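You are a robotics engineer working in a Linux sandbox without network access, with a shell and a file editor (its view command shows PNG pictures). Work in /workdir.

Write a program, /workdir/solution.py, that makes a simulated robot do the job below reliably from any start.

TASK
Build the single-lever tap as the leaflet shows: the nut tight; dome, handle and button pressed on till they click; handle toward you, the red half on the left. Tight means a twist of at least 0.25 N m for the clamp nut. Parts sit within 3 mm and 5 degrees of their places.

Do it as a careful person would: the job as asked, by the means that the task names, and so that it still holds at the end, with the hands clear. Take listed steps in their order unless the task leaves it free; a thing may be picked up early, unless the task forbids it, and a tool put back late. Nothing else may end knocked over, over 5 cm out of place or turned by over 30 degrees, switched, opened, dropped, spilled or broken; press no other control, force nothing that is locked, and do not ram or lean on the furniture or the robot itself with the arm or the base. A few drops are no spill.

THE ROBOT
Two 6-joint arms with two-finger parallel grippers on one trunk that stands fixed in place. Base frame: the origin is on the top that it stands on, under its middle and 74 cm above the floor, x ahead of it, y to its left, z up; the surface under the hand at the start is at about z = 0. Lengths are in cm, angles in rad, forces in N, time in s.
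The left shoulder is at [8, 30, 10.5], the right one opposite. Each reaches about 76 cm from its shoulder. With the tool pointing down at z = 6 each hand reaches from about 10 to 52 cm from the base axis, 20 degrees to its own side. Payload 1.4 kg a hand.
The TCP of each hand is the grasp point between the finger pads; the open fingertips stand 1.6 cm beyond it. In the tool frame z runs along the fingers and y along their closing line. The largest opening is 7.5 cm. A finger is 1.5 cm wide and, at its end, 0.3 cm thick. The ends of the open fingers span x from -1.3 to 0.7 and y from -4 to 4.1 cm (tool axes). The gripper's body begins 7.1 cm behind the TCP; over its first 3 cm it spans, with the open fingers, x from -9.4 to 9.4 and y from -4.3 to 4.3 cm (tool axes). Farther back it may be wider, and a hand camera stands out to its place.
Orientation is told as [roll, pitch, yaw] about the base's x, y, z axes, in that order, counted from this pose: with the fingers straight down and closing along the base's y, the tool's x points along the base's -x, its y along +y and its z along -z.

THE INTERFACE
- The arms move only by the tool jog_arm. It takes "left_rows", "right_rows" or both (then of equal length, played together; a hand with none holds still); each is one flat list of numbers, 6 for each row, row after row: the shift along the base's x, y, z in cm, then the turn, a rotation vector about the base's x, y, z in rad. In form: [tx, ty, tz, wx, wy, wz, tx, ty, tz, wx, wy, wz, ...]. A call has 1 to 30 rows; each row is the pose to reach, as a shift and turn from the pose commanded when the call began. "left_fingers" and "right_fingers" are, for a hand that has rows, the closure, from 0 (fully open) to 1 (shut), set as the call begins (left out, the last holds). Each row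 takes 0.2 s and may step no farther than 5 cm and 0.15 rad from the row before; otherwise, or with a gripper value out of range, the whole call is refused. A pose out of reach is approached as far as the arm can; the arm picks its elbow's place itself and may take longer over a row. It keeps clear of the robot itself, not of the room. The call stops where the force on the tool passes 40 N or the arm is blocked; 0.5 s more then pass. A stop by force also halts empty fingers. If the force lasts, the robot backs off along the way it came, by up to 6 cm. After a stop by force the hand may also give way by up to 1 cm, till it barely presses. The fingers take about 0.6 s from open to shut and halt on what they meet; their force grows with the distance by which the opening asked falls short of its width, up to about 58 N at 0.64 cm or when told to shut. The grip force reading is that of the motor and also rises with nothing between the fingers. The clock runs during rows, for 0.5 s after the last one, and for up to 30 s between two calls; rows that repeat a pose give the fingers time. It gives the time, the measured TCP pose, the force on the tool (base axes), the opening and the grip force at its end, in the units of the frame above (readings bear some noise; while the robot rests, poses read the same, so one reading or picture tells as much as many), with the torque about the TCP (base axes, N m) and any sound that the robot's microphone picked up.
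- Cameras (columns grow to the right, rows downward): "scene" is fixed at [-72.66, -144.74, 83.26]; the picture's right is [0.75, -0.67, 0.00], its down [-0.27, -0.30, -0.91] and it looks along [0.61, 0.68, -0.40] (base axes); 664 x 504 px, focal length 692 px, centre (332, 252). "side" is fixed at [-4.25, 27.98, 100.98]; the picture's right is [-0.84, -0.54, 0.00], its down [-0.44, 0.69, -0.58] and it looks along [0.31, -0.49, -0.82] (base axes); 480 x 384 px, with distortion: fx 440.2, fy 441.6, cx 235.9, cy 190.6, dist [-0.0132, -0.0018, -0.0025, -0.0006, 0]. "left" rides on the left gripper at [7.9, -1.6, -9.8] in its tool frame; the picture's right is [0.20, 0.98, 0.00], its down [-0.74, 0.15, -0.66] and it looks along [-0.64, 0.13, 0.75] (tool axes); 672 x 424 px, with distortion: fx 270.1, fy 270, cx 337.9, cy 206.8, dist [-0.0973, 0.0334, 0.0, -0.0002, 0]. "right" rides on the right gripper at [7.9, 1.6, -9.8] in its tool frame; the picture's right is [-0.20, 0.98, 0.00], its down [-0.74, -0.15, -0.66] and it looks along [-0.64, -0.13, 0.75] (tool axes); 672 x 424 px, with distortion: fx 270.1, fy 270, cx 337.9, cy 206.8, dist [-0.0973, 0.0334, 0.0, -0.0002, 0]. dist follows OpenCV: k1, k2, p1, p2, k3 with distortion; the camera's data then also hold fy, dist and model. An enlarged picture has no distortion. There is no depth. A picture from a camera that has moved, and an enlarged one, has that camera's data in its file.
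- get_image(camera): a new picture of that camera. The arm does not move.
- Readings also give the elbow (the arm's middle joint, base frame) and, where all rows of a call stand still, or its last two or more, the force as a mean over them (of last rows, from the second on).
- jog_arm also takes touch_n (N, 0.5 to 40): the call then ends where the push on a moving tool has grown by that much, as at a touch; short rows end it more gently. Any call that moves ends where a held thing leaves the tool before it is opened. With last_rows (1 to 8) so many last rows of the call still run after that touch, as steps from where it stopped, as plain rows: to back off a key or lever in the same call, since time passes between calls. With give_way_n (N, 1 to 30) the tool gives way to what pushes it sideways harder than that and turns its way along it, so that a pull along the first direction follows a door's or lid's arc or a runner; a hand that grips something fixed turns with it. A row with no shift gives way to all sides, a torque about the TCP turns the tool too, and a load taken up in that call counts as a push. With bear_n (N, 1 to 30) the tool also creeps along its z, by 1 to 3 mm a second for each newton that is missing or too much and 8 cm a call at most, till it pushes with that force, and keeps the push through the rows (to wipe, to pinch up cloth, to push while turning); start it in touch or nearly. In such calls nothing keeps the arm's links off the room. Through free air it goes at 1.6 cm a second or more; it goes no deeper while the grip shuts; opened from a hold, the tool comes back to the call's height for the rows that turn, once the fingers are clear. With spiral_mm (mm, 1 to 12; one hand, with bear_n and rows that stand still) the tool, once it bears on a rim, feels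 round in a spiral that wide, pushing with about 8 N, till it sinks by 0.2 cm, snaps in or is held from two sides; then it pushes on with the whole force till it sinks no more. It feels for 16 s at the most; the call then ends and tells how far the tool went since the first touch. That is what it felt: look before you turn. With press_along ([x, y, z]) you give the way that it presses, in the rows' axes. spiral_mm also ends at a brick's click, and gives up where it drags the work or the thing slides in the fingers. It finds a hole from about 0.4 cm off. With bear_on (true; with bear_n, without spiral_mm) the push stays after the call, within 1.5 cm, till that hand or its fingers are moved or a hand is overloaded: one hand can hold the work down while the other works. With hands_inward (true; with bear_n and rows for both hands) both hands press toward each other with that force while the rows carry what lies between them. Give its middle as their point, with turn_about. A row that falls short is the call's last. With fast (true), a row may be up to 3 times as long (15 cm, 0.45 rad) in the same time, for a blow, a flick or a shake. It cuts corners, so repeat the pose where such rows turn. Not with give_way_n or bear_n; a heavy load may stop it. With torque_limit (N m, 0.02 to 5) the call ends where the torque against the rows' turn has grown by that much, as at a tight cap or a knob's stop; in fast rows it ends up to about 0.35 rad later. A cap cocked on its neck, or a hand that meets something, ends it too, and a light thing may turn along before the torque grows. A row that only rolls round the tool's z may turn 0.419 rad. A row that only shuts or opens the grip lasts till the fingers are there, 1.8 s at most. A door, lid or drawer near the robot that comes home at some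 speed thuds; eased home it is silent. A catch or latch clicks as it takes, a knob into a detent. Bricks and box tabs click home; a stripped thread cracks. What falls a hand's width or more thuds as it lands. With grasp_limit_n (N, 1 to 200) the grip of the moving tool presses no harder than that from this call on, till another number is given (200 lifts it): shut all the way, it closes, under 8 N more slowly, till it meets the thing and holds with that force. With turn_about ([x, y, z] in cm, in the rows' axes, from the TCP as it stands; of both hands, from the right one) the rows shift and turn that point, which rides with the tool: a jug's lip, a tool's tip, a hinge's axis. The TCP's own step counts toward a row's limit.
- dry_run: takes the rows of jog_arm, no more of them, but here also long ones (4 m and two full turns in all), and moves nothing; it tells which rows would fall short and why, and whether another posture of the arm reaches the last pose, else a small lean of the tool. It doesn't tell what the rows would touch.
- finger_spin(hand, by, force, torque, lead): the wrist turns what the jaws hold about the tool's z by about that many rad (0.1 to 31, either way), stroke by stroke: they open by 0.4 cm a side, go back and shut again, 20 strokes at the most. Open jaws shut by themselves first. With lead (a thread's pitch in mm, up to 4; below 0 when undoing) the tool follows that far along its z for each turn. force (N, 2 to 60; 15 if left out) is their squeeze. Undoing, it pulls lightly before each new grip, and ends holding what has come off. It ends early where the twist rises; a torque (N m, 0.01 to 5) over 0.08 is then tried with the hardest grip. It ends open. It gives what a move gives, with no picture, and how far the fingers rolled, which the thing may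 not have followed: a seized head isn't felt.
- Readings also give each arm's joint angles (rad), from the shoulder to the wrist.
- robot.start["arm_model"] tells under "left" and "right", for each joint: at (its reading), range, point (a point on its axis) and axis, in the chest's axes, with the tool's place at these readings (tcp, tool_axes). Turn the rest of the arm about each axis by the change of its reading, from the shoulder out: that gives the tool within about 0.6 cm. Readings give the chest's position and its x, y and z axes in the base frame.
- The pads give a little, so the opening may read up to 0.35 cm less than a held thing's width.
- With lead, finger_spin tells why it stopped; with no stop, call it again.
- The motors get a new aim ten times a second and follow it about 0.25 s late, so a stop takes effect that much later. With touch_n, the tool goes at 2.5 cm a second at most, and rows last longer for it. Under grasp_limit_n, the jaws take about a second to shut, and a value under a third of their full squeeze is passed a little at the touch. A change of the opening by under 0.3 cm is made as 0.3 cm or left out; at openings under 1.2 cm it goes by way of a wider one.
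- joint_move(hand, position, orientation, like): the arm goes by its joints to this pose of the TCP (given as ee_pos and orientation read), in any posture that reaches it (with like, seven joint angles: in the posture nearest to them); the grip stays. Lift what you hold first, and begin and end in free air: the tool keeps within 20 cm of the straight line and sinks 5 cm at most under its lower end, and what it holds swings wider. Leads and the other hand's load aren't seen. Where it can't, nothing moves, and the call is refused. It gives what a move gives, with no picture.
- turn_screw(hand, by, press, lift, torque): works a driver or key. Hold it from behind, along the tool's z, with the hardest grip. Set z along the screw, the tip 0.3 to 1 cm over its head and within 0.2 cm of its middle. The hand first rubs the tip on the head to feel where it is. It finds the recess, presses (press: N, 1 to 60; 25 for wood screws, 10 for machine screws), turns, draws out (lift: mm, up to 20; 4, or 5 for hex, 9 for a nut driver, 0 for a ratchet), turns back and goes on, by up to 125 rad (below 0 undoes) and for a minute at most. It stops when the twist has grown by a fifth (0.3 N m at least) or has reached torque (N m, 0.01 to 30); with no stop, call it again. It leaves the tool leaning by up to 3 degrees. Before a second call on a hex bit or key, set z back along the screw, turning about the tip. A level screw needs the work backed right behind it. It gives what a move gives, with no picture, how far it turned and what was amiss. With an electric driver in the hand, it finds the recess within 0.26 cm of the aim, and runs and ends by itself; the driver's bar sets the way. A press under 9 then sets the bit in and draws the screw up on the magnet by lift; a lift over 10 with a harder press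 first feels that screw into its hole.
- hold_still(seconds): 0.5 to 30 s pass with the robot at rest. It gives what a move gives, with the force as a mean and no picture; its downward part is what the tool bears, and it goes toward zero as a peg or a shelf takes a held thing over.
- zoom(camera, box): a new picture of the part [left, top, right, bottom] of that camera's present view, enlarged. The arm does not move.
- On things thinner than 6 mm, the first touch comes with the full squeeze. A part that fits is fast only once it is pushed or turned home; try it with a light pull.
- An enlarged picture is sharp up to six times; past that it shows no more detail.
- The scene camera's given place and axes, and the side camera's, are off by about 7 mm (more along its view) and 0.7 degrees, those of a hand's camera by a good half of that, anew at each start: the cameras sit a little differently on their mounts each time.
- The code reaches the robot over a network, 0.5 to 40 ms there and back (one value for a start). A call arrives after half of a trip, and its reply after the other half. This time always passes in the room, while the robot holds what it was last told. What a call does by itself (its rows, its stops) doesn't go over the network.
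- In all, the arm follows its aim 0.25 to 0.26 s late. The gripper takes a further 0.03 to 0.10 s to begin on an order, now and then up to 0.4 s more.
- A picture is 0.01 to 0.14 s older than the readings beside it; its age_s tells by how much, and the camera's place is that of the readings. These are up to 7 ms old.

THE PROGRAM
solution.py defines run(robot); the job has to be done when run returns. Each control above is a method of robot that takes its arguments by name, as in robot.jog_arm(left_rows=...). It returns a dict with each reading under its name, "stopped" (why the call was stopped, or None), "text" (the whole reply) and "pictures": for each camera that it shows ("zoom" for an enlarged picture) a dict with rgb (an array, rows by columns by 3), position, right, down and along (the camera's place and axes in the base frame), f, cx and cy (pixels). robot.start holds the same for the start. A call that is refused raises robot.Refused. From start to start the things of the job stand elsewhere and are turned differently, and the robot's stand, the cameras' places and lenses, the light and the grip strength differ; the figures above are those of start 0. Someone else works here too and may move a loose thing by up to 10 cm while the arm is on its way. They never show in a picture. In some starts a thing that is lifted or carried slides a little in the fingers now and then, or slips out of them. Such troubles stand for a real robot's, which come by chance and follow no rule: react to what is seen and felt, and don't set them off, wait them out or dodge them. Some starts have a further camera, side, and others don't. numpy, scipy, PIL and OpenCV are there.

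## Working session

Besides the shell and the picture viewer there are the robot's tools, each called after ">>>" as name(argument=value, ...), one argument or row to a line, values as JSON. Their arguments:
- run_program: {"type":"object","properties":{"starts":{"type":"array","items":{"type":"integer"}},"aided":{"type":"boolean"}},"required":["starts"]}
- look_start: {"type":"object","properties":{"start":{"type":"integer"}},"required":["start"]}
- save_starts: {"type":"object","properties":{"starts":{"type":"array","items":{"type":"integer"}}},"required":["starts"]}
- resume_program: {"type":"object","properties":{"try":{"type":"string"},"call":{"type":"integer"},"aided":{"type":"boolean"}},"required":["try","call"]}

Start 0 reads:
clock: 0.0
left_ee_pos: [39.84, 29.61, 11.24]
left_orientation: [-0.007, 0.014, 0.0]
left_ft_force: [0.1, -0.1, -0.5]
left_wrist_torque: [0.02, -0.01, 0.0]
left_opening: 7.49
left_grasp_force: 0.1
left_joint angles: [0.007, 0.447, 0.0, 1.33, 1.381, 1.564, 0.007]
left_elbow: [19.4, 29.91, 34.29]
right_ee_pos: [39.81, -29.68, 11.91]
right_orientation: [0.005, 0.03, -0.002]
right_ft_force: [0.7, -0.9, 0.2]
right_wrist_torque: [-0.02, 0.02, -0.01]
right_opening: 7.49
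right_grasp_force: 0.0
right_joint angles: [0.005, 0.463, 0.0, 1.283, 1.428, 1.566, 0.007]
right_elbow: [19.79, -29.92, 34.1]
chest position: [0.01, -0.01, 10.51]
chest axes: [[1.0, 0.0, 0.0], [0.0, 1.0, 0.0], [0.0, 0.0, 1.0]]
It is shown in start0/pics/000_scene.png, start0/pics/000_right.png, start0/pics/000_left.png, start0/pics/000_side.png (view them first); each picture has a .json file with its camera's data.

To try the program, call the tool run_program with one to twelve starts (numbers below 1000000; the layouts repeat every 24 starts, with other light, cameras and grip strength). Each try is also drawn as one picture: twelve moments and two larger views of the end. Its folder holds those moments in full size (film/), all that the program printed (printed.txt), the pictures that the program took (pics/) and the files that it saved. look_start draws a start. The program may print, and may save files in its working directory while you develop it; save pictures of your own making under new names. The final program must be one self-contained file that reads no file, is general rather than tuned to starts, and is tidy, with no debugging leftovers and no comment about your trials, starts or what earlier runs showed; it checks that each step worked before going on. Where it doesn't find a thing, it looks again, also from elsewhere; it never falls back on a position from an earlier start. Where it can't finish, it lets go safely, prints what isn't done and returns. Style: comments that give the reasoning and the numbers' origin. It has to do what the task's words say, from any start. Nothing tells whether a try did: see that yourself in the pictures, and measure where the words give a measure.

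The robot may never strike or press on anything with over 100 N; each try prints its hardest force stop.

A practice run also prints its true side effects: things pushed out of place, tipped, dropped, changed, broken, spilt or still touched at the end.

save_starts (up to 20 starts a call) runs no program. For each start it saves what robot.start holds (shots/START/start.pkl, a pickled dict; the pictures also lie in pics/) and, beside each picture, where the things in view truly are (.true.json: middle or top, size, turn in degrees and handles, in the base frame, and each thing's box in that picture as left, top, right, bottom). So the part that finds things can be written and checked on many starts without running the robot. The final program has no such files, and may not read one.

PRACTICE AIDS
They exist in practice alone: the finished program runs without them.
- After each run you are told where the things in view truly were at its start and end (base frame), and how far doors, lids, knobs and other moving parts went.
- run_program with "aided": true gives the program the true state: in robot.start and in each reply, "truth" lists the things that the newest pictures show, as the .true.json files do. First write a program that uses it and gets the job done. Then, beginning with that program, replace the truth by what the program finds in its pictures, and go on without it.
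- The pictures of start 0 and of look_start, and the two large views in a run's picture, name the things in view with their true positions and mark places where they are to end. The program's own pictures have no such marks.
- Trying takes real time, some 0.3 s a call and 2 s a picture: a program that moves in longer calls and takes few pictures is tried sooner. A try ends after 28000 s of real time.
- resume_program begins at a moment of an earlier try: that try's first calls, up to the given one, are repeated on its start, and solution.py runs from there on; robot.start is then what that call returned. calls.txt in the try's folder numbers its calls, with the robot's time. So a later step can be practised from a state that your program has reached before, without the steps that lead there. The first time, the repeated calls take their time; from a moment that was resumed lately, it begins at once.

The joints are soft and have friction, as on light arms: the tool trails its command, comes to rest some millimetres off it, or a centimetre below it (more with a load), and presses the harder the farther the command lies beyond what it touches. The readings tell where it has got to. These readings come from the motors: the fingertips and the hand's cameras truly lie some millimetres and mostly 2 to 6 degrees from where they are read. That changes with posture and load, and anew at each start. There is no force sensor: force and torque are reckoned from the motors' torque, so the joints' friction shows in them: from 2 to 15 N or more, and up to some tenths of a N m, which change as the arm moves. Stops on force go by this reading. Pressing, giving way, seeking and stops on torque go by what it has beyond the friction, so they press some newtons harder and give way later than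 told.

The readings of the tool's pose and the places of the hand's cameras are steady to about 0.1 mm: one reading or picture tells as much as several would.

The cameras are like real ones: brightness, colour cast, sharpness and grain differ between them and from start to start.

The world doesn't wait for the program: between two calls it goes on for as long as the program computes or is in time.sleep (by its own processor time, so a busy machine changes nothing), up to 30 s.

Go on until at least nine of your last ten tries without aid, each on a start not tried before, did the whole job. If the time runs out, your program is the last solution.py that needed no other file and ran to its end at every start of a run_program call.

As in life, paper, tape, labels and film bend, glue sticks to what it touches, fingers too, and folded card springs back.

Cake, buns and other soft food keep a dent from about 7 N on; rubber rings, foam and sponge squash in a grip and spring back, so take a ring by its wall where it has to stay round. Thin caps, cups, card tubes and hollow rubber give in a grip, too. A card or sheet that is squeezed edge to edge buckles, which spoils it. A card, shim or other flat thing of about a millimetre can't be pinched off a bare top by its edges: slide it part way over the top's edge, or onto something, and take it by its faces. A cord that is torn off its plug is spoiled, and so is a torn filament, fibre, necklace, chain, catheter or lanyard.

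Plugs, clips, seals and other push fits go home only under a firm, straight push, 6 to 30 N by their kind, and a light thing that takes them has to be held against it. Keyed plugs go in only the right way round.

```bash
cd /workdir; ls -laR . | head -60; cat start0/pics/*.json; nproc; free -g
```

```text
.:
total 16
drwxr-xr-x  4 agent agent 4096 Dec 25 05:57 .
drwxr-xr-x 22 root  root  4096 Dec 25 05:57 ..
drwxr-xr-x  2 agent agent 4096 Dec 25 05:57 pics
drwxr-xr-x  3 agent agent 4096 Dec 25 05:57 start0

./pics:
total 8
drwxr-xr-x 2 agent agent 4096 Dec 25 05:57 .
drwxr-xr-x 4 agent agent 4096 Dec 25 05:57 ..

./start0:
total 12
drwxr-xr-x 3 agent agent 4096 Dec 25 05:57 .
drwxr-xr-x 4 agent agent 4096 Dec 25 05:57 ..
drwxr-xr-x 2 agent agent 4096 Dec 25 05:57 pics

./start0/pics:
total 1492
drwxr-xr-x 2 agent agent   4096 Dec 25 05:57 .
drwxr-xr-x 3 agent agent   4096 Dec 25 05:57 ..
-rw-r--r-- 1 agent agent    271 Jan  1  1970 000_left.json
-rw-r--r-- 1 agent agent 321494 Jan  1  1970 000_left.png
-rw-r--r-- 1 agent agent    270 Jan  1  1970 000_right.json
-rw-r--r-- 1 agent agent 355467 Jan  1  1970 000_right.png
-rw-r--r-- 1 agent agent    195 Jan  1  1970 000_scene.json
-rw-r--r-- 1 agent agent 527643 Jan  1  1970 000_scene.png
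-rw-r--r-- 1 agent agent    277 Jan  1  1970 000_side.json
-rw-r--r-- 1 agent agent 293144 Jan  1  1970 000_side.png
{"position": [32.17, 27.89, 21.19], "right": [-0.2022, 0.9793, -0.0031], "down": [0.747, 0.1562, 0.6462], "along": [0.6334, 0.1284, -0.7631], "f": 270.1, "cx": 337.9, "cy": 206.8, "fy": 270.0, "dist": [-0.0973, 0.0334, 0.0, -0.0002, 0], "model": "radial", "age_s": 0.052}{"position": [32.26, -28.05, 21.85], "right": [0.2048, 0.9788, 0.001], "down": [0.757, -0.159, 0.6338], "along": [0.6206, -0.1291, -0.7734], "f": 270.1, "cx": 337.9, "cy": 206.8, "fy": 270.0, "dist": [-0.0973, 0.0334, 0.0, -0.0002, 0], "model": "radial", "age_s": 0.024}{"position": [-72.66, -144.74, 83.26], "right": [0.7451, -0.667, 0.0], "down": [-0.27, -0.3016, -0.9144], "along": [0.6099, 0.6813, -0.4048], "f": 692.4, "cx": 332.0, "cy": 252.0, "age_s": 0.025}{"position": [-4.25, 27.98, 100.98], "right": [-0.842, -0.5395, 0.0], "down": [-0.4398, 0.6864, -0.5792], "along": [0.3125, -0.4877, -0.8152], "f": 440.2, "cx": 235.9, "cy": 190.6, "fy": 441.6, "dist": [-0.0132, -0.0018, -0.0025, -0.0006, 0], "model": "radial", "age_s": 0.054}2
               total        used        free      shared  buff/cache   available
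Mem:               3           0           3           0           0           3
Swap:              0           0           0
```

View /workdir/start0/pics/000_scene.png

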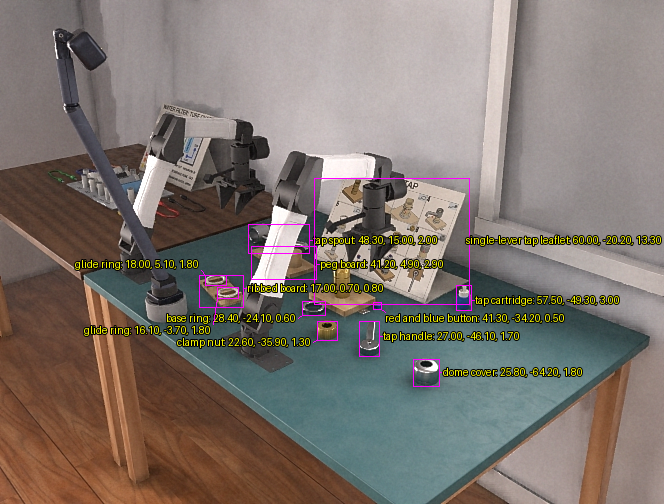

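View /workdir/start0/pics/000_right.png

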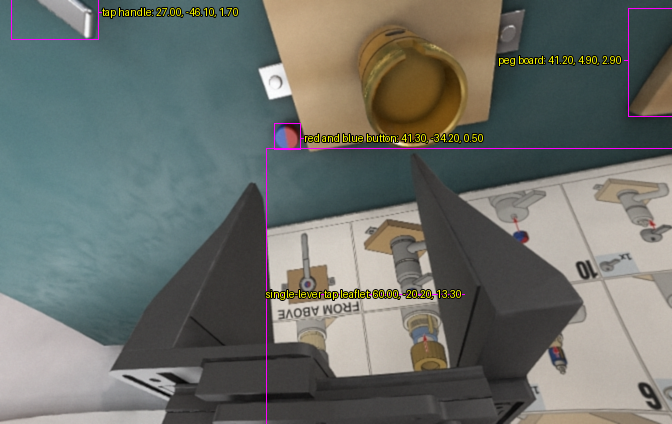

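View /workdir/start0/pics/000_left.png

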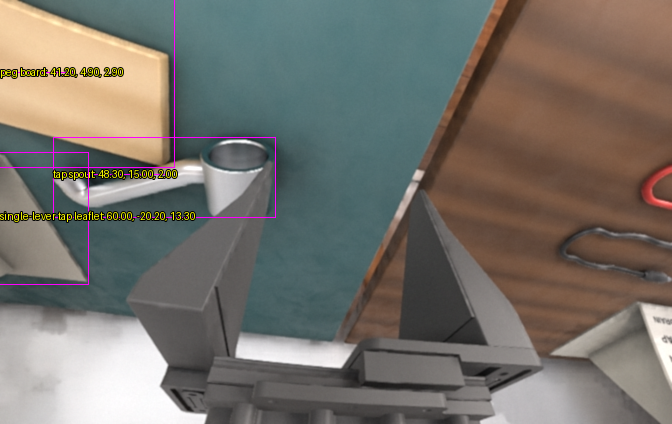

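View /workdir/start0/pics/000_side.png

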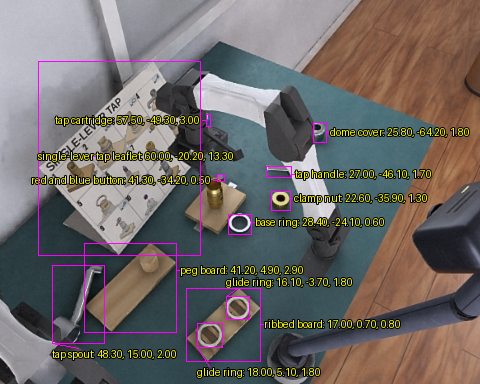

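>>> save_starts(
  starts=[0,1,2,3,4,5,6,7,8,9,10,11],
)

```text
shots/0: start.pkl, pics/000_scene.true.json, pics/000_right.true.json, pics/000_left.true.json, pics/000_side.true.json
shots/1: start.pkl, pics/000_scene.true.json, pics/000_right.true.json, pics/000_left.true.json, pics/000_side.true.json
shots/2: start.pkl, pics/000_scene.true.json, pics/000_right.true.json, pics/000_left.true.json, pics/000_side.true.json
shots/3: start.pkl, pics/000_scene.true.json, pics/000_right.true.json, pics/000_left.true.json, pics/000_side.true.json
shots/4: start.pkl, pics/000_scene.true.json, pics/000_right.true.json, pics/000_left.true.json, pics/000_side.true.json
shots/5: start.pkl, pics/000_scene.true.json, pics/000_right.true.json, pics/000_left.true.json, pics/000_side.true.json
shots/6: start.pkl, pics/000_scene.true.json, pics/000_right.true.json, pics/000_left.true.json, pics/000_side.true.json
shots/7: start.pkl, pics/000_scene.true.json, pics/000_right.true.json, pics/000_left.true.json, pics/000_side.true.json
shots/8: start.pkl, pics/000_scene.true.json, pics/000_right.true.json, pics/000_left.true.json, pics/000_side.true.json
shots/9: start.pkl, pics/000_scene.true.json, pics/000_right.true.json, pics/000_left.true.json, pics/000_side.true.json
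shots/10: start.pkl, pics/000_scene.true.json, pics/000_right.true.json, pics/000_left.true.json, pics/000_side.true.json
shots/11: start.pkl, pics/000_scene.true.json, pics/000_right.true.json, pics/000_left.true.json, pics/000_side.true.json
```

```bash
cd /workdir; ls -R shots | head -40; cat shots/0/pics/*scene*.true.json; python3 -c "import cv2,scipy,numpy,sys;print(cv2.__version__,scipy.__version__,numpy.__version__,sys.version)"; pip list 2>/dev/null
```

```text
shots:
0
1
10
11
2
3
4
5
6
7
8
9

shots/0:
pics
start.pkl

shots/0/pics:
000_left.json
000_left.png
000_left.true.json
000_right.json
000_right.png
000_right.true.json
000_scene.json
000_scene.png
000_scene.true.json
000_side.json
000_side.png
000_side.true.json

shots/1:
pics
start.pkl

shots/1/pics:
000_left.json
000_left.png
000_left.true.json
{"time_s": 0.0, "things": [{"name": "base ring", "centre": [28.4, -24.1, 0.6], "size": [5.6, 5.6, 1.1], "yaw": -95.0, "tilt": 0, "foot_top_z": [0.0, 1.1], "box": [302, 301, 325, 315]}, {"name": "glide ring", "centre": [18.0, 5.1, 1.8], "size": [5.3, 5.3, 0.4], "yaw": -12.0, "tilt": 0, "foot_top_z": [1.6, 2.0], "box": [205, 275, 226, 285]}, {"name": "tap spout", "centre": [48.3, 15.0, 2.0], "size": [5.3, 20.5, 9.0], "yaw": 94.0, "tilt": 90, "foot_top_z": [-1.7, 5.6], "box": [248, 224, 309, 253]}, {"name": "glide ring", "centre": [16.1, -3.7, 1.8], "size": [5.3, 5.3, 0.4], "yaw": -12.0, "tilt": 0, "foot_top_z": [1.6, 2.0], "box": [217, 287, 238, 298]}, {"name": "tap cartridge", "centre": [57.5, -49.3, 3.0], "size": [3.5, 3.7, 6.0], "yaw": 61.0, "tilt": 0, "foot_top_z": [0.0, 6.0], "box": [456, 285, 471, 310]}, {"name": "clamp nut", "centre": [22.6, -35.9, 1.3], "size": [4.7, 4.7, 2.6], "yaw": -31.0, "tilt": 0, "foot_top_z": [0.0, 2.6], "box": [317, 321, 337, 340]},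 {"name": "dome cover", "centre": [25.8, -64.2, 1.8], "size": [5.4, 5.4, 3.6], "yaw": 6.0, "tilt": 0, "foot_top_z": [0.0, 3.6], "box": [413, 359, 439, 386]}, {"name": "tap handle", "centre": [27.0, -46.1, 1.7], "size": [4.5, 10.7, 3.4], "yaw": 131.0, "tilt": 0, "foot_top_z": [0.0, 3.4], "box": [359, 321, 379, 356]}, {"name": "red and blue button", "centre": [41.3, -34.2, 0.5], "size": [2.0, 2.0, 1.0], "yaw": -99.0, "tilt": 0, "foot_top_z": [0.0, 1.0], "box": [373, 302, 381, 309]}, {"name": "single-lever tap leaflet", "centre": [60.0, -20.2, 13.3], "size": [42.0, 19.3, 26.5], "yaw": -88.0, "tilt": 0, "foot_top_z": [0.0, 26.5], "box": [314, 178, 469, 304]}, {"name": "peg board", "centre": [41.2, 4.9, 2.9], "size": [22.0, 9.0, 5.8], "yaw": -96.0, "tilt": 0, "foot_top_z": [0.0, 5.8], "box": [251, 246, 316, 279]}, {"name": "ribbed board", "centre": [17.0, 0.7, 0.8], "size": [17.0, 7.0, 1.6], "yaw": -102.0, "tilt": 0, "foot_top_z": [0.0, 1.6], "box": [199, 275, 243, 307]}]}4.12.0 1.16.1 2.3.5 3.13.15 (main, Aug  5 2026, 12:25:43) [GCC 15.3.0]
```

>>> save_starts(
  starts=[12,13,14,15,16,17,18,19,20,21,22,23],
)

```text
shots/12: start.pkl, pics/000_scene.true.json, pics/000_right.true.json, pics/000_left.true.json, pics/000_side.true.json
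shots/13: start.pkl, pics/000_scene.true.json, pics/000_right.true.json, pics/000_left.true.json, pics/000_side.true.json
shots/14: start.pkl, pics/000_scene.true.json, pics/000_right.true.json, pics/000_left.true.json, pics/000_side.true.json
shots/15: start.pkl, pics/000_scene.true.json, pics/000_right.true.json, pics/000_left.true.json, pics/000_side.true.json
shots/16: start.pkl, pics/000_scene.true.json, pics/000_right.true.json, pics/000_left.true.json, pics/000_side.true.json
shots/17: start.pkl, pics/000_scene.true.json, pics/000_right.true.json, pics/000_left.true.json, pics/000_side.true.json
shots/18: start.pkl, pics/000_scene.true.json, pics/000_right.true.json, pics/000_left.true.json, pics/000_side.true.json
shots/19: start.pkl, pics/000_scene.true.json, pics/000_right.true.json, pics/000_left.true.json, pics/000_side.true.json
shots/20: start.pkl, pics/000_scene.true.json, pics/000_right.true.json, pics/000_left.true.json, pics/000_side.true.json
shots/21: start.pkl, pics/000_scene.true.json, pics/000_right.true.json, pics/000_left.true.json, pics/000_side.true.json
shots/22: start.pkl, pics/000_scene.true.json, pics/000_right.true.json, pics/000_left.true.json, pics/000_side.true.json
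shots/23: start.pkl, pics/000_scene.true.json, pics/000_right.true.json, pics/000_left.true.json, pics/000_side.true.json
```

```bash
cd /workdir; cat > /tmp/a.py <<'E'
import pickle,json,glob
d=pickle.load(open('shots/0/start.pkl','rb'))
for k,v in d.items():
    if k!='pictures': print(k,repr(v))
print({k:list(v) for k,v in d['pictures'].items()})
for s in range(24):
    T={}
    for f in glob.glob(f'shots/{s}/pics/*.true.json'):
        for t in json.load(open(f))['things']:
            T[(t['name'],tuple(t['centre']))]=t
    d=pickle.load(open(f'shots/{s}/start.pkl','rb'))
    print(s,list(d['pictures']),d['left_ee_pos'],d['right_ee_pos'],d['pictures']['scene']['position'])
    for k in sorted(T): 
        t=T[k]; print('   ',t['name'],t['centre'],t['size'],t['yaw'],t['tilt'])
E
python3 /tmp/a.py | head -150
```

```text
stopped None
text 'clock: 0.0\nleft_ee_pos: [39.84, 29.61, 11.24]\nleft_orientation: [-0.007, 0.014, 0.0]\nleft_ft_force: [0.1, -0.1, -0.5]\nleft_wrist_torque: [0.02, -0.01, 0.0]\nleft_opening: 7.49\nleft_grasp_force: 0.1\nleft_joint angles: [0.007, 0.447, 0.0, 1.33, 1.381, 1.564, 0.007]\nleft_elbow: [19.4, 29.91, 34.29]\nright_ee_pos: [39.81, -29.68, 11.91]\nright_orientation: [0.005, 0.03, -0.002]\nright_ft_force: [0.7, -0.9, 0.2]\nright_wrist_torque: [-0.02, 0.02, -0.01]\nright_opening: 7.49\nright_grasp_force: 0.0\nright_joint angles: [0.005, 0.463, 0.0, 1.283, 1.428, 1.566, 0.007]\nright_elbow: [19.79, -29.92, 34.1]\nchest position: [0.01, -0.01, 10.51]\nchest axes: [[1.0, 0.0, 0.0], [0.0, 1.0, 0.0], [0.0, 0.0, 1.0]]'
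clock 0.0
left_ee_pos [39.84, 29.61, 11.24]
left_orientation [-0.007, 0.014, 0.0]
left_ft_force [0.1, -0.1, -0.5]
left_wrist_torque [0.02, -0.01, 0.0]
left_opening 7.49
left_grasp_force 0.1
left_joint angles [0.007, 0.447, 0.0, 1.33, 1.381, 1.564, 0.007]
left_elbow [19.4, 29.91, 34.29]
right_ee_pos [39.81, -29.68, 11.91]
right_orientation [0.005, 0.03, -0.002]
right_ft_force [0.7, -0.9, 0.2]
right_wrist_torque [-0.02, 0.02, -0.01]
right_opening 7.49
right_grasp_force 0.0
right_joint angles [0.005, 0.463, 0.0, 1.283, 1.428, 1.566, 0.007]
right_elbow [19.79, -29.92, 34.1]
chest position [0.01, -0.01, 10.51]
chest axes [[1.0, 0.0, 0.0], [0.0, 1.0, 0.0], [0.0, 0.0, 1.0]]
arm_model {'left': {'at': [0.00733, 0.44611, 0.0, 1.32959, 1.37968, 1.56382, 0.00681], 'range': [[-2.58309, 3.01942], [-1.53589, 2.05949], [0.0, 0.0], [0.03491, 3.05433], [-1.53589, 1.53589], [0.03491, 3.10669], [-2.05949, 2.05949]], 'point': [[6.0, 30.0, -4.09], [8.0, 29.98, 0.0], [8.0, 29.98, 0.0], [19.39, 29.9, 23.82], [44.6, 29.71, 24.71], [48.44, 29.69, 17.26], [44.45, 29.69, 13.78]], 'axis': [[0.0, 0.0, -1.0], [0.0074, 1.0, 0.0], [0.0, 0.0, 0.0], [0.0074, 1.0, 0.0], [0.0074, 1.0, 0.0], [0.9999, -0.0074, -0.0138], [0.0138, 0.0069, 0.9999]], 'slides': [False, False, False, False, False, False, False], 'tcp': [39.86, 29.6, 0.75], 'tool_axes': [[-0.9999, 0.0006, 0.0138], [0.0005, 1.0, -0.0069], [-0.0138, -0.0069, -0.9999]]}, 'right': {'at': [0.00576, 0.46216, 0.0, 1.28212, 1.42733, 1.56486, 0.00733], 'range': [[-2.58309, 3.01942], [-1.53589, 2.05949], [0.0, 0.0], [0.03491, 3.05433], [-1.53589, 1.53589], [0.03491, 3.10669], [-2.05949, 2.05949]], 'point': [[6.0, -30.0, -4.09], [8.0, -29.99, 0.0], [8.0, -29.99, 0.0], [19.77, -29.92, 23.63], [44.94, -29.77, 25.31], [48.66, -29.75, 17.8], [44.61, -29.76, 14.39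]], 'axis': [[0.0, 0.0, 1.0], [-0.0058, 1.0, 0.0], [0.0, 0.0, 0.0], [-0.0058, 1.0, 0.0], [-0.0058, 1.0, 0.0], [-0.9995, -0.0058, 0.03], [-0.0301, 0.0057, -0.9995]], 'slides': [False, False, False, False, False, False, False], 'tcp': [39.82, -29.67, 1.43], 'tool_axes': [[-0.9995, 0.0015, 0.0301], [0.0017, 1.0, 0.0057], [-0.0301, 0.0057, -0.9995]]}}
{'scene': ['position', 'right', 'down', 'along', 'f', 'cx', 'cy', 'age_s', 'rgb'], 'right': ['position', 'right', 'down', 'along', 'f', 'cx', 'cy', 'fy', 'dist', 'model', 'age_s', 'rgb'], 'left': ['position', 'right', 'down', 'along', 'f', 'cx', 'cy', 'fy', 'dist', 'model', 'age_s', 'rgb'], 'side': ['position', 'right', 'down', 'along', 'f', 'cx', 'cy', 'fy', 'dist', 'model', 'age_s', 'rgb']}
0 ['scene', 'right', 'left', 'side'] [39.84, 29.61, 11.24] [39.81, -29.68, 11.91] [ -72.66 -144.74   83.26]
    base ring [28.4, -24.1, 0.6] [5.6, 5.6, 1.1] -95.0 0
    clamp nut [22.6, -35.9, 1.3] [4.7, 4.7, 2.6] -31.0 0
    dome cover [25.8, -64.2, 1.8] [5.4, 5.4, 3.6] 6.0 0
    glide ring [16.1, -3.7, 1.8] [5.3, 5.3, 0.4] -12.0 0
    glide ring [18.0, 5.1, 1.8] [5.3, 5.3, 0.4] -12.0 0
    peg board [41.2, 4.9, 2.9] [22.0, 9.0, 5.8] -96.0 0
    red and blue button [41.3, -34.2, 0.5] [2.0, 2.0, 1.0] -99.0 0
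    ribbed board [17.0, 0.7, 0.8] [17.0, 7.0, 1.6] -102.0 0
    single-lever tap leaflet [60.0, -20.2, 13.3] [42.0, 19.3, 26.5] -88.0 0
    tap cartridge [57.5, -49.3, 3.0] [3.5, 3.7, 6.0] 61.0 0
    tap handle [27.0, -46.1, 1.7] [4.5, 10.7, 3.4] 131.0 0
    tap spout [48.3, 15.0, 2.0] [5.3, 20.5, 9.0] 94.0 90
1 ['scene', 'right', 'left', 'side'] [39.79, 29.6, 11.25] [39.82, -29.72, 11.94] [-5.94 93.14 34.7 ]
    base ring [22.2, 22.4, 0.6] [5.6, 5.6, 1.1] -46.0 0
    clamp nut [49.7, -0.3, 1.3] [4.7, 4.7, 2.6] 81.0 0
    dome cover [16.2, -2.0, 1.8] [5.4, 5.4, 3.6] 102.0 0
    glide ring [20.6, 39.4, 1.8] [5.3, 5.3, 0.4] -25.0 0
    glide ring [24.4, 47.5, 1.8] [5.3, 5.3, 0.4] -25.0 0
    peg board [47.7, 47.8, 2.9] [22.0, 9.0, 5.8] -102.0 0
    red and blue button [44.6, 16.9, 0.5] [2.0, 2.0, 1.0] 9.0 0
    ribbed board [22.5, 43.5, 0.8] [17.0, 7.0, 1.6] -115.0 0
    single-lever tap leaflet [65.8, 13.1, 13.3] [42.0, 19.3, 26.5] -90.0 0
    tap cartridge [47.5, -21.3, 3.0] [3.5, 3.7, 6.0] 175.0 0
    tap handle [39.4, -5.4, 1.7] [4.5, 10.7, 3.4] -14.0 0
    tap spout [48.9, 24.3, 2.6] [5.3, 20.5, 9.0] 6.0 20
2 ['scene', 'right', 'left', 'side'] [39.82, 29.64, 12.27] [30.91, -29.75, 12.89] [ 34.37 121.57  43.73]
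    base ring [25.0, 32.8, 0.6] [5.6, 5.6, 1.1] -165.0 0
    clamp nut [38.3, 8.0, 1.3] [4.7, 4.7, 2.6] -78.0 0
    dome cover [21.2, 16.6, 1.8] [5.4, 5.4, 3.6] 29.0 0
    glide ring [46.8, 43.8, 1.8] [5.3, 5.3, 0.4] -25.0 0
    glide ring [50.7, 51.9, 1.8] [5.3, 5.3, 0.4] -25.0 0
    peg board [64.1, 35.4, 2.9] [22.0, 9.0, 5.8] -125.0 0
    red and blue button [24.0, -0.9, 0.5] [2.0, 2.0, 1.0] -22.0 0
    ribbed board [48.7, 47.8, 0.8] [17.0, 7.0, 1.6] -115.0 0
    single-lever tap leaflet [56.2, 0.8, 13.3] [42.0, 19.3, 26.5] -137.0 0
    tap cartridge [30.0, -9.3, 3.0] [3.5, 3.7, 6.0] 42.0 0
    tap handle [50.3, 21.9, 1.7] [4.5, 10.7, 3.4] -174.0 0
    tap spout [64.7, 36.3, 5.8] [5.3, 20.5, 9.0] 145.0 1
3 ['scene', 'right', 'left', 'side'] [39.35, 29.65, 12.62] [30.74, -29.89, 12.93] [-88.78 -18.2   42.33]
    base ring [34.1, 34.5, 0.6] [5.6, 5.6, 1.1] 62.0 0
    clamp nut [16.3, -5.4, 1.3] [4.7, 4.7, 2.6] 47.0 0
    dome cover [26.8, 27.0, 1.8] [5.4, 5.4, 3.6] 170.0 0
    glide ring [52.0, 41.4, 1.8] [5.3, 5.3, 0.4] -39.0 0
    glide ring [57.6, 48.4, 1.8] [5.3, 5.3, 0.4] -39.0 0
    peg board [63.7, 36.5, 2.9] [22.0, 9.0, 5.8] -128.0 0
    red and blue button [16.7, 11.0, 0.5] [2.0, 2.0, 1.0] -135.0 0
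    ribbed board [54.8, 44.9, 0.8] [17.0, 7.0, 1.6] -129.0 0
    single-lever tap leaflet [52.3, -1.5, 13.3] [42.0, 19.3, 26.5] -132.0 0
    tap cartridge [43.8, 15.3, 3.0] [3.5, 3.7, 6.0] 77.0 0
    tap handle [24.8, 6.1, 1.7] [4.5, 10.7, 3.4] -155.0 0
    tap spout [64.4, 37.4, 5.8] [5.3, 20.5, 9.0] 142.0 1
4 ['scene', 'right', 'left', 'side'] [39.85, 29.63, 12.38] [31.0, -29.68, 12.84] [ 36.69 111.19  40.28]
    base ring [41.0, 35.4, 0.6] [5.6, 5.6, 1.1] -45.0 0
    clamp nut [19.5, 12.8, 1.3] [4.7, 4.7, 2.6] -163.0 0
    dome cover [26.1, -1.1, 1.8] [5.4, 5.4, 3.6] 112.0 0
    glide ring [41.8, 48.4, 1.8] [5.3, 5.3, 0.4] -31.0 0
    glide ring [46.5, 56.2, 1.8] [5.3, 5.3, 0.4] -31.0 0
    peg board [62.6, 35.7, 2.9] [22.0, 9.0, 5.8] -135.0 0
    red and blue button [32.2, 10.1, 0.5] [2.0, 2.0, 1.0] -65.0 0
    ribbed board [44.1, 52.3, 0.8] [17.0, 7.0, 1.6] -121.0 0
    single-lever tap leaflet [50.9, -5.2, 13.3] [42.0, 19.3, 26.5] -136.0 0
    tap cartridge [49.2, 19.5, 3.0] [3.5, 3.7, 6.0] 69.0 0
    tap handle [42.1, 10.0, 1.7] [4.5, 10.7, 3.4] -43.0 0
    tap spout [40.4, 33.7, 2.3] [5.3, 20.5, 9.0] 143.0 90
5 ['scene', 'right', 'left', 'side'] [39.69, 29.61, 11.22] [39.84, -29.7, 11.92] [-77.25 124.59  77.45]
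    base ring [25.4, -7.8, 0.6] [5.6, 5.6, 1.1] -132.0 0
    clamp nut [32.6, -22.1, 1.3] [4.7, 4.7, 2.6] -57.0 0
    dome cover [44.7, -20.9, 1.8] [5.4, 5.4, 3.6] -33.0 0
    glide ring [16.8, 13.9, 1.8] [5.3, 5.3, 0.4] -8.0 0
    glide ring [18.1, 22.8, 1.8] [5.3, 5.3, 0.4] -8.0 0
    peg board [50.2, 25.4, 2.9] [22.0, 9.0, 5.8] -90.0 0
    red and blue button [31.3, -15.9, 0.5] [2.0, 2.0, 1.0] -98.0 0
    ribbed board [17.5, 18.4, 0.8] [17.0, 7.0, 1.6] -98.0 0
    single-lever tap leaflet [66.4, -7.6, 13.3] [42.0, 19.3, 26.5] -91.0 0
    tap cartridge [37.3, -36.0, 3.0] [3.5, 3.7, 6.0] 142.0 0
    tap handle [48.5, 5.2, 1.7] [4.5, 10.7, 3.4] -58.0 0
    tap spout [55.9, 37.5, 2.0] [5.3, 20.5, 9.0] 167.0 90
6 ['scene', 'right', 'left', 'side'] [39.81, 29.61, 11.2] [39.84, -29.68, 11.9] [-39.29  87.54  49.5 ]
    base ring [26.6, 37.3, 0.6] [5.6, 5.6, 1.1] 148.0 0
    clamp nut [25.7, 19.0, 1.3] [4.7, 4.7, 2.6] -61.0 0
    dome cover [30.1, -10.7, 1.8] [5.4, 5.4, 3.6] -155.0 0
    glide ring [32.1, 49.0, 1.8] [5.3, 5.3, 0.4] -6.0 0
    glide ring [33.1, 58.0, 1.8] [5.3, 5.3, 0.4] -6.0 0
    peg board [44.0, 54.5, 2.9] [22.0, 9.0, 5.8] -90.0 0
    red and blue button [41.6, -7.2, 0.5] [2.0, 2.0, 1.0] 12.0 0
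    ribbed board [32.6, 53.5, 0.8] [17.0, 7.0, 1.6] -96.0 0
    single-lever tap leaflet [66.2, 12.8, 13.3] [42.0, 19.3, 26.5] -91.0 0
    tap cartridge [14.4, 1.3, 3.0] [3.5, 3.7, 6.0] 159.0 0
    tap handle [47.5, 21.8, 1.7] [4.5, 10.7, 3.4] -73.0 0
    tap spout [21.1, 57.1, 2.6] [5.3, 20.5, 9.0] -178.0 20
7 ['scene', 'right', 'left', 'side'] [38.81, 22.04, 13.09] [39.7, -29.66, 12.62] [-56.26 -17.9   46.26]
    base ring [2.3, -15.7, 0.6] [5.6, 5.6, 1.1] -159.0 0
    clamp nut [39.9, -43.7, 1.3] [4.7, 4.7, 2.6] -60.0 0
    dome cover [66.8, -51.8, 1.8] [5.4, 5.4, 3.6] -165.0 0
    glide ring [11.8, -3.2, 1.8] [5.3, 5.3, 0.4] 53.0 0
    glide ring [19.1, -8.6, 1.8] [5.3, 5.3, 0.4] 53.0 0
    peg board [20.8, 6.0, 2.9] [22.0, 9.0, 5.8] -45.0 0
    red and blue button [42.0, -32.4, 0.5] [2.0, 2.0, 1.0] 75.0 0
    ribbed board [15.5, -5.9, 0.8] [17.0, 7.0, 1.6] -37.0 0
    single-lever tap leaflet [55.9, -10.9, 13.3] [42.0, 19.3, 26.5] -39.0 0
    tap cartridge [50.5, -28.1, 3.0] [3.5, 3.7, 6.0] -65.0 0
    tap handle [46.2, -58.3, 1.7] [4.5, 10.7, 3.4] -59.0 0
    tap spout [23.8, -27.0, 2.6] [5.3, 20.5, 9.0] -112.0 20
8 ['scene', 'right', 'left', 'side'] [39.31, 29.65, 11.99] [30.59, -29.64, 12.56] [ 36.33 112.59  38.97]
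    base ring [52.1, 20.3, 0.6] [5.6, 5.6, 1.1] 135.0 0
    clamp nut [43.3, 14.4, 1.3] [4.7, 4.7, 2.6] 148.0 0
    dome cover [15.8, 13.6, 1.8] [5.4, 5.4, 3.6] 6.0 0
    glide ring [36.0, 42.4, 1.8] [5.3, 5.3, 0.4] -16.0 0
    glide ring [38.5, 51.0, 1.8] [5.3, 5.3, 0.4] -16.0 0
    peg board [65.7, 34.7, 2.9] [22.0, 9.0, 5.8] -128.0 0
    red and blue button [18.1, -7.2, 0.5] [2.0, 2.0, 1.0] -168.0 0
    ribbed board [37.3, 46.7, 0.8] [17.0, 7.0, 1.6] -106.0 0
    single-lever tap leaflet [54.0, -1.5, 13.3] [42.0, 19.3, 26.5] -136.0 0
    tap cartridge [25.8, 5.4, 3.0] [3.5, 3.7, 6.0] 69.0 0
    tap handle [38.5, 30.3, 1.7] [4.5, 10.7, 3.4] -41.0 0
    tap spout [65.6, 30.3, 2.6] [5.3, 20.5, 9.0] -61.0 90
9 ['scene', 'right', 'left', 'side'] [18.36, 53.06, 12.25] [30.74, -29.65, 12.69] [ 53.86 110.65  45.61]
    base ring [46.7, 13.2, 0.6] [5.6, 5.6, 1.1] -161.0 0
    clamp nut [22.6, -4.4, 1.3] [4.7, 4.7, 2.6] -67.0 0
    dome cover [35.4, -0.6, 1.8] [5.4, 5.4, 3.6] 173.0 0
    glide ring [39.0, 44.6, 1.8] [5.3, 5.3, 0.4] -12.0 0
    glide ring [41.0, 53.4, 1.8] [5.3, 5.3, 0.4] -12.0 0
    peg board [55.2, 30.9, 2.9] [22.0, 9.0, 5.8] -118.0 0
    red and blue button [41.0, 7.1, 0.5] [2.0, 2.0, 1.0] -89.0 0
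    ribbed board [40.0, 49.0, 0.8] [17.0, 7.0, 1.6] -102.0 0
    single-lever tap leaflet [60.5, 1.7, 13.3] [42.0, 19.3, 26.5] -135.0 0
```

```bash
cd /workdir; python3 /tmp/a.py | tail -n +150 | cut -c1-110 | sed 's/\[[0-9.]*, [0-9.]*, [0-9.]*\] \(-*[0-9.]* [0-9]*\)$/\1/' | grep -v "glide ring"; 
```

```text
    single-lever tap leaflet [60.5, 1.7, 13.3] -135.0 0
    tap cartridge [22.3, 28.7, 3.0] 20.0 0
    tap handle [27.7, 8.6, 1.7] 68.0 0
    tap spout [55.7, 31.9, 5.8] 152.0 1
10 ['scene', 'right', 'left', 'side'] [39.79, 29.65, 10.9] [40.06, -29.63, 11.65] [  0.6  -90.8   38.02]
    base ring [18.5, 9.9, 0.6] 125.0 0
    clamp nut [53.5, -35.9, 1.3] -8.0 0
    dome cover [34.7, -31.1, 1.8] 92.0 0
    peg board [42.3, 31.6, 2.9] -105.0 0
    red and blue button [28.2, -14.8, 0.5] -109.0 0
    ribbed board [28.7, 14.7, 0.8] -89.0 0
    single-lever tap leaflet [63.3, -4.2, 13.3] -85.0 0
    tap cartridge [23.2, -31.2, 3.0] 135.0 0
    tap handle [45.1, -14.5, 1.7] -17.0 0
    tap spout [48.9, 29.4, 3.2] -121.0 15
11 ['scene', 'right', 'left', 'side'] [39.75, 29.6, 10.4] [39.95, -29.67, 11.81] [ -19.46 -123.99   37.42]
    base ring [33.1, 23.6, 0.6] -166.0 0
    clamp nut [17.3, -20.9, 1.3] 121.0 0
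    dome cover [35.3, -47.1, 1.8] 104.0 0
    peg board [45.3, 8.0, 2.9] -90.0 0
    red and blue button [25.3, -30.8, 0.5] -167.0 0
    ribbed board [23.1, 4.8, 0.8] -93.0 0
    single-lever tap leaflet [58.7, -26.6, 13.3] -96.0 0
    tap cartridge [24.1, -11.1, 3.0] -106.0 0
    tap handle [36.4, -32.2, 1.7] -29.0 0
    tap spout [45.3, 9.1, 5.8] -180.0 1
12 ['scene', 'right', 'left', 'side'] [39.85, 29.62, 11.53] [31.0, -29.68, 12.87] [-55.64 -60.71  61.25]
    base ring [38.6, 9.8, 0.6] 22.0 0
    clamp nut [22.8, -1.8, 1.3] -147.0 0
    dome cover [9.9, -7.2, 1.8] -45.0 0
    peg board [62.6, 35.7, 2.9] -135.0 0
    red and blue button [11.6, 3.0, 0.5] 157.0 0
    ribbed board [53.2, 43.2, 0.8] -144.0 0
    single-lever tap leaflet [64.1, 5.6, 13.3] -135.0 0
    tap cartridge [46.7, 11.5, 3.0] -134.0 0
    tap handle [16.4, 15.4, 1.7] -69.0 0
    tap spout [33.5, 27.9, 2.2] 151.0 101
13 ['scene', 'right', 'left', 'side'] [39.75, 29.69, 11.08] [39.86, -29.63, 11.73] [-66.78 -78.41  49.99]
    base ring [25.7, 3.9, 0.6] -47.0 0
    clamp nut [32.5, -22.0, 1.3] -135.0 0
    dome cover [23.9, -13.0, 1.8] 47.0 0
    peg board [44.4, 28.0, 2.9] -87.0 0
    red and blue button [34.5, -33.3, 0.5] -24.0 0
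    ribbed board [31.6, 28.8, 0.8] -73.0 0
    single-lever tap leaflet [61.1, -15.9, 13.3] -98.0 0
    tap cartridge [22.8, -5.7, 3.0] -179.0 0
    tap handle [43.1, -20.5, 1.7] -4.0 0
    tap spout [48.9, 32.2, 3.2] -137.0 15
14 ['scene', 'right', 'left', 'side'] [39.89, 29.67, 11.18] [39.88, -29.59, 11.88] [ -35.81 -113.92   48.49]
    base ring [20.5, -16.8, 0.6] 155.0 0
    clamp nut [45.6, -14.6, 1.3] 21.0 0
    dome cover [37.9, -28.2, 1.8] 165.0 0
    peg board [39.5, 22.3, 2.9] -60.0 0
    red and blue button [43.6, -45.4, 0.5] 15.0 0
    ribbed board [12.3, 14.9, 0.8] -121.0 0
    single-lever tap leaflet [61.4, -8.5, 13.3] -91.0 0
    tap cartridge [24.1, -37.1, 3.0] 39.0 0
    tap handle [54.0, -38.6, 1.7] 100.0 0
    tap spout [40.6, 25.7, 2.6] -132.0 90
15 ['scene', 'right', 'left', 'side'] [39.84, 29.71, 10.44] [40.0, -29.66, 11.76] [ -19.89 -131.9    41.57]
    base ring [29.9, -1.9, 0.6] 94.0 0
    clamp nut [51.4, -16.3, 1.3] 8.0 0
    dome cover [34.6, -27.2, 1.8] -119.0 0
    peg board [41.3, 19.8, 2.9] -98.0 0
    red and blue button [19.0, -55.3, 0.5] -176.0 0
    ribbed board [16.4, 9.0, 0.8] -78.0 0
    single-lever tap leaflet [66.2, -18.7, 13.3] -91.0 0
    tap cartridge [26.0, -22.3, 3.0] -49.0 0
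    tap handle [16.1, -38.5, 1.7] -23.0 0
    tap spout [46.7, 30.6, 2.5] 93.0 90
16 ['scene', 'right', 'left', 'side'] [39.79, 29.68, 11.22] [39.85, -29.6, 11.87] [12.05 91.55 34.3 ]
    base ring [25.8, -9.5, 0.6] 8.0 0
    clamp nut [28.2, -18.2, 1.3] 127.0 0
    dome cover [24.5, -33.0, 1.8] -174.0 0
    peg board [40.6, 30.4, 2.9] -88.0 0
    red and blue button [24.0, -40.0, 0.5] 69.0 0
    ribbed board [17.1, 14.4, 0.8] -57.0 0
    single-lever tap leaflet [59.1, 4.5, 13.3] -97.0 0
    tap cartridge [55.3, -33.8, 3.0] 113.0 0
    tap handle [42.0, -24.3, 1.7] 95.0 0
    tap spout [42.4, 39.0, 2.8] -88.0 22
17 ['scene', 'right', 'left', 'side'] [39.29, 29.6, 11.98] [30.57, -29.65, 12.52] [-74.85 -46.88  48.36]
    base ring [51.2, 24.4, 0.6] -110.0 0
    clamp nut [-4.9, 16.0, 1.3] 157.0 0
    dome cover [8.4, -10.8, 1.8] 177.0 0
    peg board [62.6, 35.7, 2.9] -135.0 0
    red and blue button [13.2, -4.9, 0.5] -178.0 0
    ribbed board [46.2, 42.4, 0.8] -133.0 0
    single-lever tap leaflet [50.9, -3.1, 13.3] -130.0 0
    tap cartridge [28.4, 8.8, 3.0] -135.0 0
    tap handle [38.8, 11.1, 1.7] -156.0 0
    tap spout [29.3, 28.2, 2.6] -70.0 20
18 ['scene', 'right', 'left', 'side'] [39.79, 29.65, 11.05] [38.99, -21.99, 11.76] [115.99  38.59  41.5 ]
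    base ring [43.5, -16.3, 0.6] -155.0 0
    clamp nut [33.9, -17.8, 1.3] 102.0 0
    dome cover [23.7, 5.5, 1.8] -140.0 0
    peg board [74.5, -14.0, 2.9] -180.0 0
    red and blue button [18.2, 16.0, 0.5] -83.0 0
    ribbed board [67.0, 8.2, 0.8] -171.0 0
    single-lever tap leaflet [46.1, -36.1, 13.3] 180.0 0
    tap cartridge [29.5, -5.0, 3.0] -20.0 0
    tap handle [22.9, -18.3, 1.7] 158.0 0
    tap spout [42.8, 5.3, 2.6] -66.0 20
19 ['scene', 'right', 'left', 'side'] [39.69, 29.65, 11.38] [39.59, -29.66, 12.13] [ 18.91 -76.27  35.49]
    base ring [26.4, 27.2, 0.6] 165.0 0
    clamp nut [44.8, -5.6, 1.3] -108.0 0
    dome cover [56.0, -16.6, 1.8] -126.0 0
    peg board [44.0, 44.5, 2.9] -90.0 0
    red and blue button [29.9, -5.5, 0.5] 91.0 0
    ribbed board [26.1, 45.6, 0.8] -125.0 0
    single-lever tap leaflet [64.0, 14.2, 13.3] -91.0 0
    tap cartridge [20.5, -2.5, 3.0] 179.0 0
    tap handle [44.9, 16.4, 1.7] 177.0 0
    tap spout [17.9, 12.3, 2.6] -52.0 20
20 ['scene', 'right', 'left', 'side'] [39.92, 29.66, 11.16] [30.81, -29.64, 12.77] [ 40.53 114.52  51.86]
    base ring [24.3, 27.9, 0.6] 141.0 0
    clamp nut [19.7, 20.1, 1.3] 139.0 0
    dome cover [4.4, 10.3, 1.8] 47.0 0
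    peg board [60.0, 33.4, 2.9] -107.0 0
    red and blue button [25.2, 8.7, 0.5] 155.0 0
    ribbed board [42.4, 46.9, 0.8] -131.0 0
    single-lever tap leaflet [55.3, -0.2, 13.3] -135.0 0
    tap cartridge [19.5, -0.1, 3.0] 35.0 0
    tap handle [30.7, 2.0, 1.7] 0.0 0
    tap spout [60.3, 34.5, 5.8] 163.0 1
21 ['scene', 'right', 'left', 'side'] [39.27, 29.63, 11.7] [39.62, -29.63, 12.08] [-30.88 -54.69  48.37]
    base ring [25.0, 11.7, 0.6] 87.0 0
    clamp nut [54.8, -26.0, 1.3] 172.0 0
    dome cover [41.3, -20.5, 1.8] 167.0 0
    peg board [44.0, 44.5, 2.9] -90.0 0
    red and blue button [22.4, 18.6, 0.5] -16.0 0
    ribbed board [21.0, 32.0, 0.8] -99.0 0
    single-lever tap leaflet [65.9, 14.5, 13.3] -90.0 0
    tap cartridge [28.0, 19.2, 3.0] -83.0 0
    tap handle [52.3, 27.2, 1.7] -179.0 0
    tap spout [46.6, 7.9, 2.6] -18.0 20
22 ['scene', 'right', 'left', 'side'] [39.26, 29.62, 12.4] [29.71, -24.34, 12.8] [ 49.31 141.8   48.6 ]
    base ring [45.0, 33.3, 0.6] 26.0 0
    clamp nut [19.3, 23.2, 1.3] 143.0 0
    dome cover [17.4, 10.0, 1.8] 166.0 0
    peg board [62.9, 45.3, 2.9] -153.0 0
    red and blue button [12.1, -8.6, 0.5] -133.0 0
    ribbed board [35.0, 43.7, 0.8] -152.0 0
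    single-lever tap leaflet [50.5, 1.5, 13.3] -130.0 0
    tap cartridge [7.2, -11.0, 3.0] 104.0 0
    tap handle [29.1, 10.8, 1.7] -138.0 0
    tap spout [65.1, 39.2, 3.2] -145.0 15
23 ['scene', 'right', 'left', 'side'] [39.59, 29.61, 11.96] [39.66, -29.67, 12.63] [-104.05 -229.74  105.2 ]
    base ring [27.2, -9.1, 0.6] 55.0 0
    clamp nut [46.2, -21.9, 1.3] 71.0 0
    dome cover [29.7, -22.5, 1.8] 137.0 0
    peg board [46.1, 20.9, 2.9] -92.0 0
    red and blue button [51.8, -15.3, 0.5] 8.0 0
    ribbed board [21.4, 22.6, 0.8] -53.0 0
    single-lever tap leaflet [65.6, -4.0, 13.3] -87.0 0
    tap cartridge [38.8, -27.1, 3.0] -70.0 0
    tap handle [51.5, -36.9, 1.7] -3.0 0
    tap spout [43.3, 27.3, 3.3] 6.0 26
```

```bash
cd /workdir; cat > solution.py <<'E'
def run(robot):
    print([a for a in dir(robot) if not a.startswith('_')])
    r=robot.zoom(camera='side',box=[35,55,205,255])
    print(r['text'], {k:v for k,v in r['pictures']['zoom'].items() if k!='rgb'}, r['pictures']['zoom']['rgb'].shape)
    r=robot.zoom(camera='scene',box=[310,170,475,310])
    r=robot.jog_arm(right_rows=sum([[-2*i,-2*i,1.5*i,0,0,0] for i in range(1,11)],[]))
    print(r['text'], list(r['pictures']), list(r))
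    r=robot.zoom(camera='side',box=[35,55,205,255])
    r=robot.zoom(camera='scene',box=[310,170,475,310])
    r=robot.zoom(camera='side',box=[170,150,300,250])
E
```

```text
(no output)
```

>>> run_program(
  starts=[0],
  aided=true,
)

```text
start 0: the program ran to its end; ended at 1 s after 6 calls; force stops 0; side effects: none; picture: runs/003_start0/film.png
truly, at the start (base frame, cm): base ring middle [28.4, -24.1, 0.6], turned -95.0 degrees; glide ring middle [18.0, 5.1, 1.8], turned -12.0 degrees; tap spout middle [48.3, 15.0, 2.0], turned 94.0 degrees; glide ring middle [16.1, -3.7, 1.8], turned -12.0 degrees; tap cartridge middle [57.5, -49.3, 3.0], turned 61.0 degrees; clamp nut middle [22.6, -35.9, 1.3], turned -31.0 degrees; dome cover middle [25.8, -64.2, 1.8], turned 6.0 degrees; tap handle middle [27.0, -46.1, 1.7], turned 131.0 degrees; red and blue button middle [41.3, -34.2, 0.5], turned -99.0 degrees; single-lever tap leaflet middle [60.0, -20.2, 13.3], turned -88.0 degrees; peg board middle [41.2, 4.9, 2.9], turned -96.0 degrees; ribbed board middle [17.0, 0.7, 0.8], turned -102.0 degrees
truly, at the end (base frame, cm): base ring middle [28.4, -24.1, 0.6], turned -95.0 degrees; glide ring middle [18.0, 5.1, 1.8], turned -12.0 degrees; tap spout middle [48.3, 15.0, 2.0], turned 94.0 degrees; glide ring middle [16.1, -3.7, 1.8], turned -12.0 degrees; tap cartridge middle [57.5, -49.3, 3.0], turned 61.0 degrees; clamp nut middle [22.6, -35.9, 1.3], turned -31.0 degrees; dome cover middle [25.8, -64.2, 1.8], turned 6.0 degrees; tap handle middle [27.0, -46.1, 1.7], turned 131.0 degrees; red and blue button middle [41.3, -34.2, 0.5], turned -99.0 degrees; peg board middle [41.2, 4.9, 2.9], turned -96.0 degrees; single-lever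 tap leaflet middle [60.0, -20.2, 13.3], turned -88.0 degrees; ribbed board middle [17.0, 0.7, 0.8], turned -102.0 degrees
['Refused', 'start']
1.92 times; it has an f, cx and cy of its own {'position': array([ -4.25,  27.98, 100.98]), 'right': array([-0.842 , -0.5395,  0.    ]), 'down': array([-0.4398,  0.6864, -0.5792]), 'along': array([ 0.3125, -0.4877, -0.8152]), 'f': 846.2, 'cx': 463.3, 'cy': 259.7, 'age_s': 0.028} (384, 480, 3)
clock: 1.4
left_ee_pos: [39.85, 29.57, 11.23]
left_orientation: [-0.007, 0.014, -0.002]
left_ft_force: [-0.1, 0.0, 0.6]
left_wrist_torque: [0.03, 0.03, 0.0]
left_opening: 7.49
left_grasp_force: 0.1
left_joint angles: [0.009, 0.447, 0.0, 1.33, 1.379, 1.564, 0.007]
left_elbow: [19.4, 29.91, 34.29]
right_ee_pos: [33.19, -36.1, 16.52]
right_orientation: [0.009, 0.026, -0.004]
right_ft_force: [4.7, 0.0, 1.5]
right_wrist_torque: [-0.01, 0.03, -0.02]
right_opening: 7.49
right_grasp_force: 0.1
right_joint angles: [-0.194, 0.227, 0.0, 1.415, 1.525, 1.566, -0.188]
right_elbow: [13.79, -31.51, 36.19]
right hand out of reach, approached as far as the arm can: row 4 (row 4: joint 4 at its end (1 is at the shoulder); short by 2.2 cm and 0.0 rad)
right joints allow a turn about the tool's z of: [2.269, -1.92]
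chest position: [0.01, -0.01, 10.51]
chest axes: [[1.0, 0.0, 0.0], [0.0, 1.0, 0.0], [0.0, 0.0, 1.0]] [] ['stopped', 'text', 'clock', 'left_ee_pos', 'left_orientation', 'left_ft_force', 'left_wrist_torque', 'left_opening', 'left_grasp_force', 'left_joint angles', 'left_elbow', 'right_ee_pos', 'right_orientation', 'right_ft_force', 'right_wrist_torque', 'right_opening', 'right_grasp_force', 'right_joint angles', 'right_elbow', 'right hand out of reach, approached as far as the arm can', "right joints allow a turn about the tool's z of", 'chest position', 'chest axes', 'truth', 'pictures']
```

```bash
cd /workdir; ls -R runs | head -50; cat runs/003_start0/calls.txt
```

```text
runs:
003_start0

runs/003_start0:
calls.txt
film
film.png
pics
printed.txt
solution.py

runs/003_start0/film:
00_0s.png
01_0s.png
02_0s.png
03_0s.png
04_0s.png
05_0s.png
06_1s.png
07_1s.png
08_1s.png
09_1s.png
10_1s.png
11_1s.png

runs/003_start0/pics:
000_left.json
000_left.png
000_right.json
000_right.png
000_scene.json
000_scene.png
000_side.json
000_side.png
001_zoom.json
001_zoom.png
002_zoom.json
002_zoom.png
004_zoom.json
004_zoom.png
005_zoom.json
005_zoom.png
006_zoom.json
006_zoom.png
1 0.0 s zoom
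2 0.1 s zoom
3 1.4 s jog_arm
4 1.4 s zoom
5 1.4 s zoom
6 1.4 s zoom
```

View /workdir/runs/003_start0/film.png

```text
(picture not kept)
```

```bash
cd /workdir; python3 - <<'E'
from PIL import Image
ims=[Image.open(f'runs/003_start0/pics/{n}_zoom.png') for n in ['004','005','006']]
print([i.size for i in ims])
W=Image.new('RGB',(1144,888));W.paste(ims[1],(0,0));W.paste(ims[0],(664,0));W.paste(ims[2],(664,384));W.save('/tmp/m.png')
for k,cam in enumerate(['side','scene']):
  for h in range(2):
    W=Image.new('RGB',(4*480,3*384))
    for s in range(12):
        W.paste(Image.open(f'shots/{s+12*h}/pics/000_{cam}.png').resize((480,384)),((s%4)*480,(s//4)*384))
    W.save(f'/tmp/{cam}{h}.png')
E
```

```text
[(480, 384), (664, 504), (480, 384)]
```

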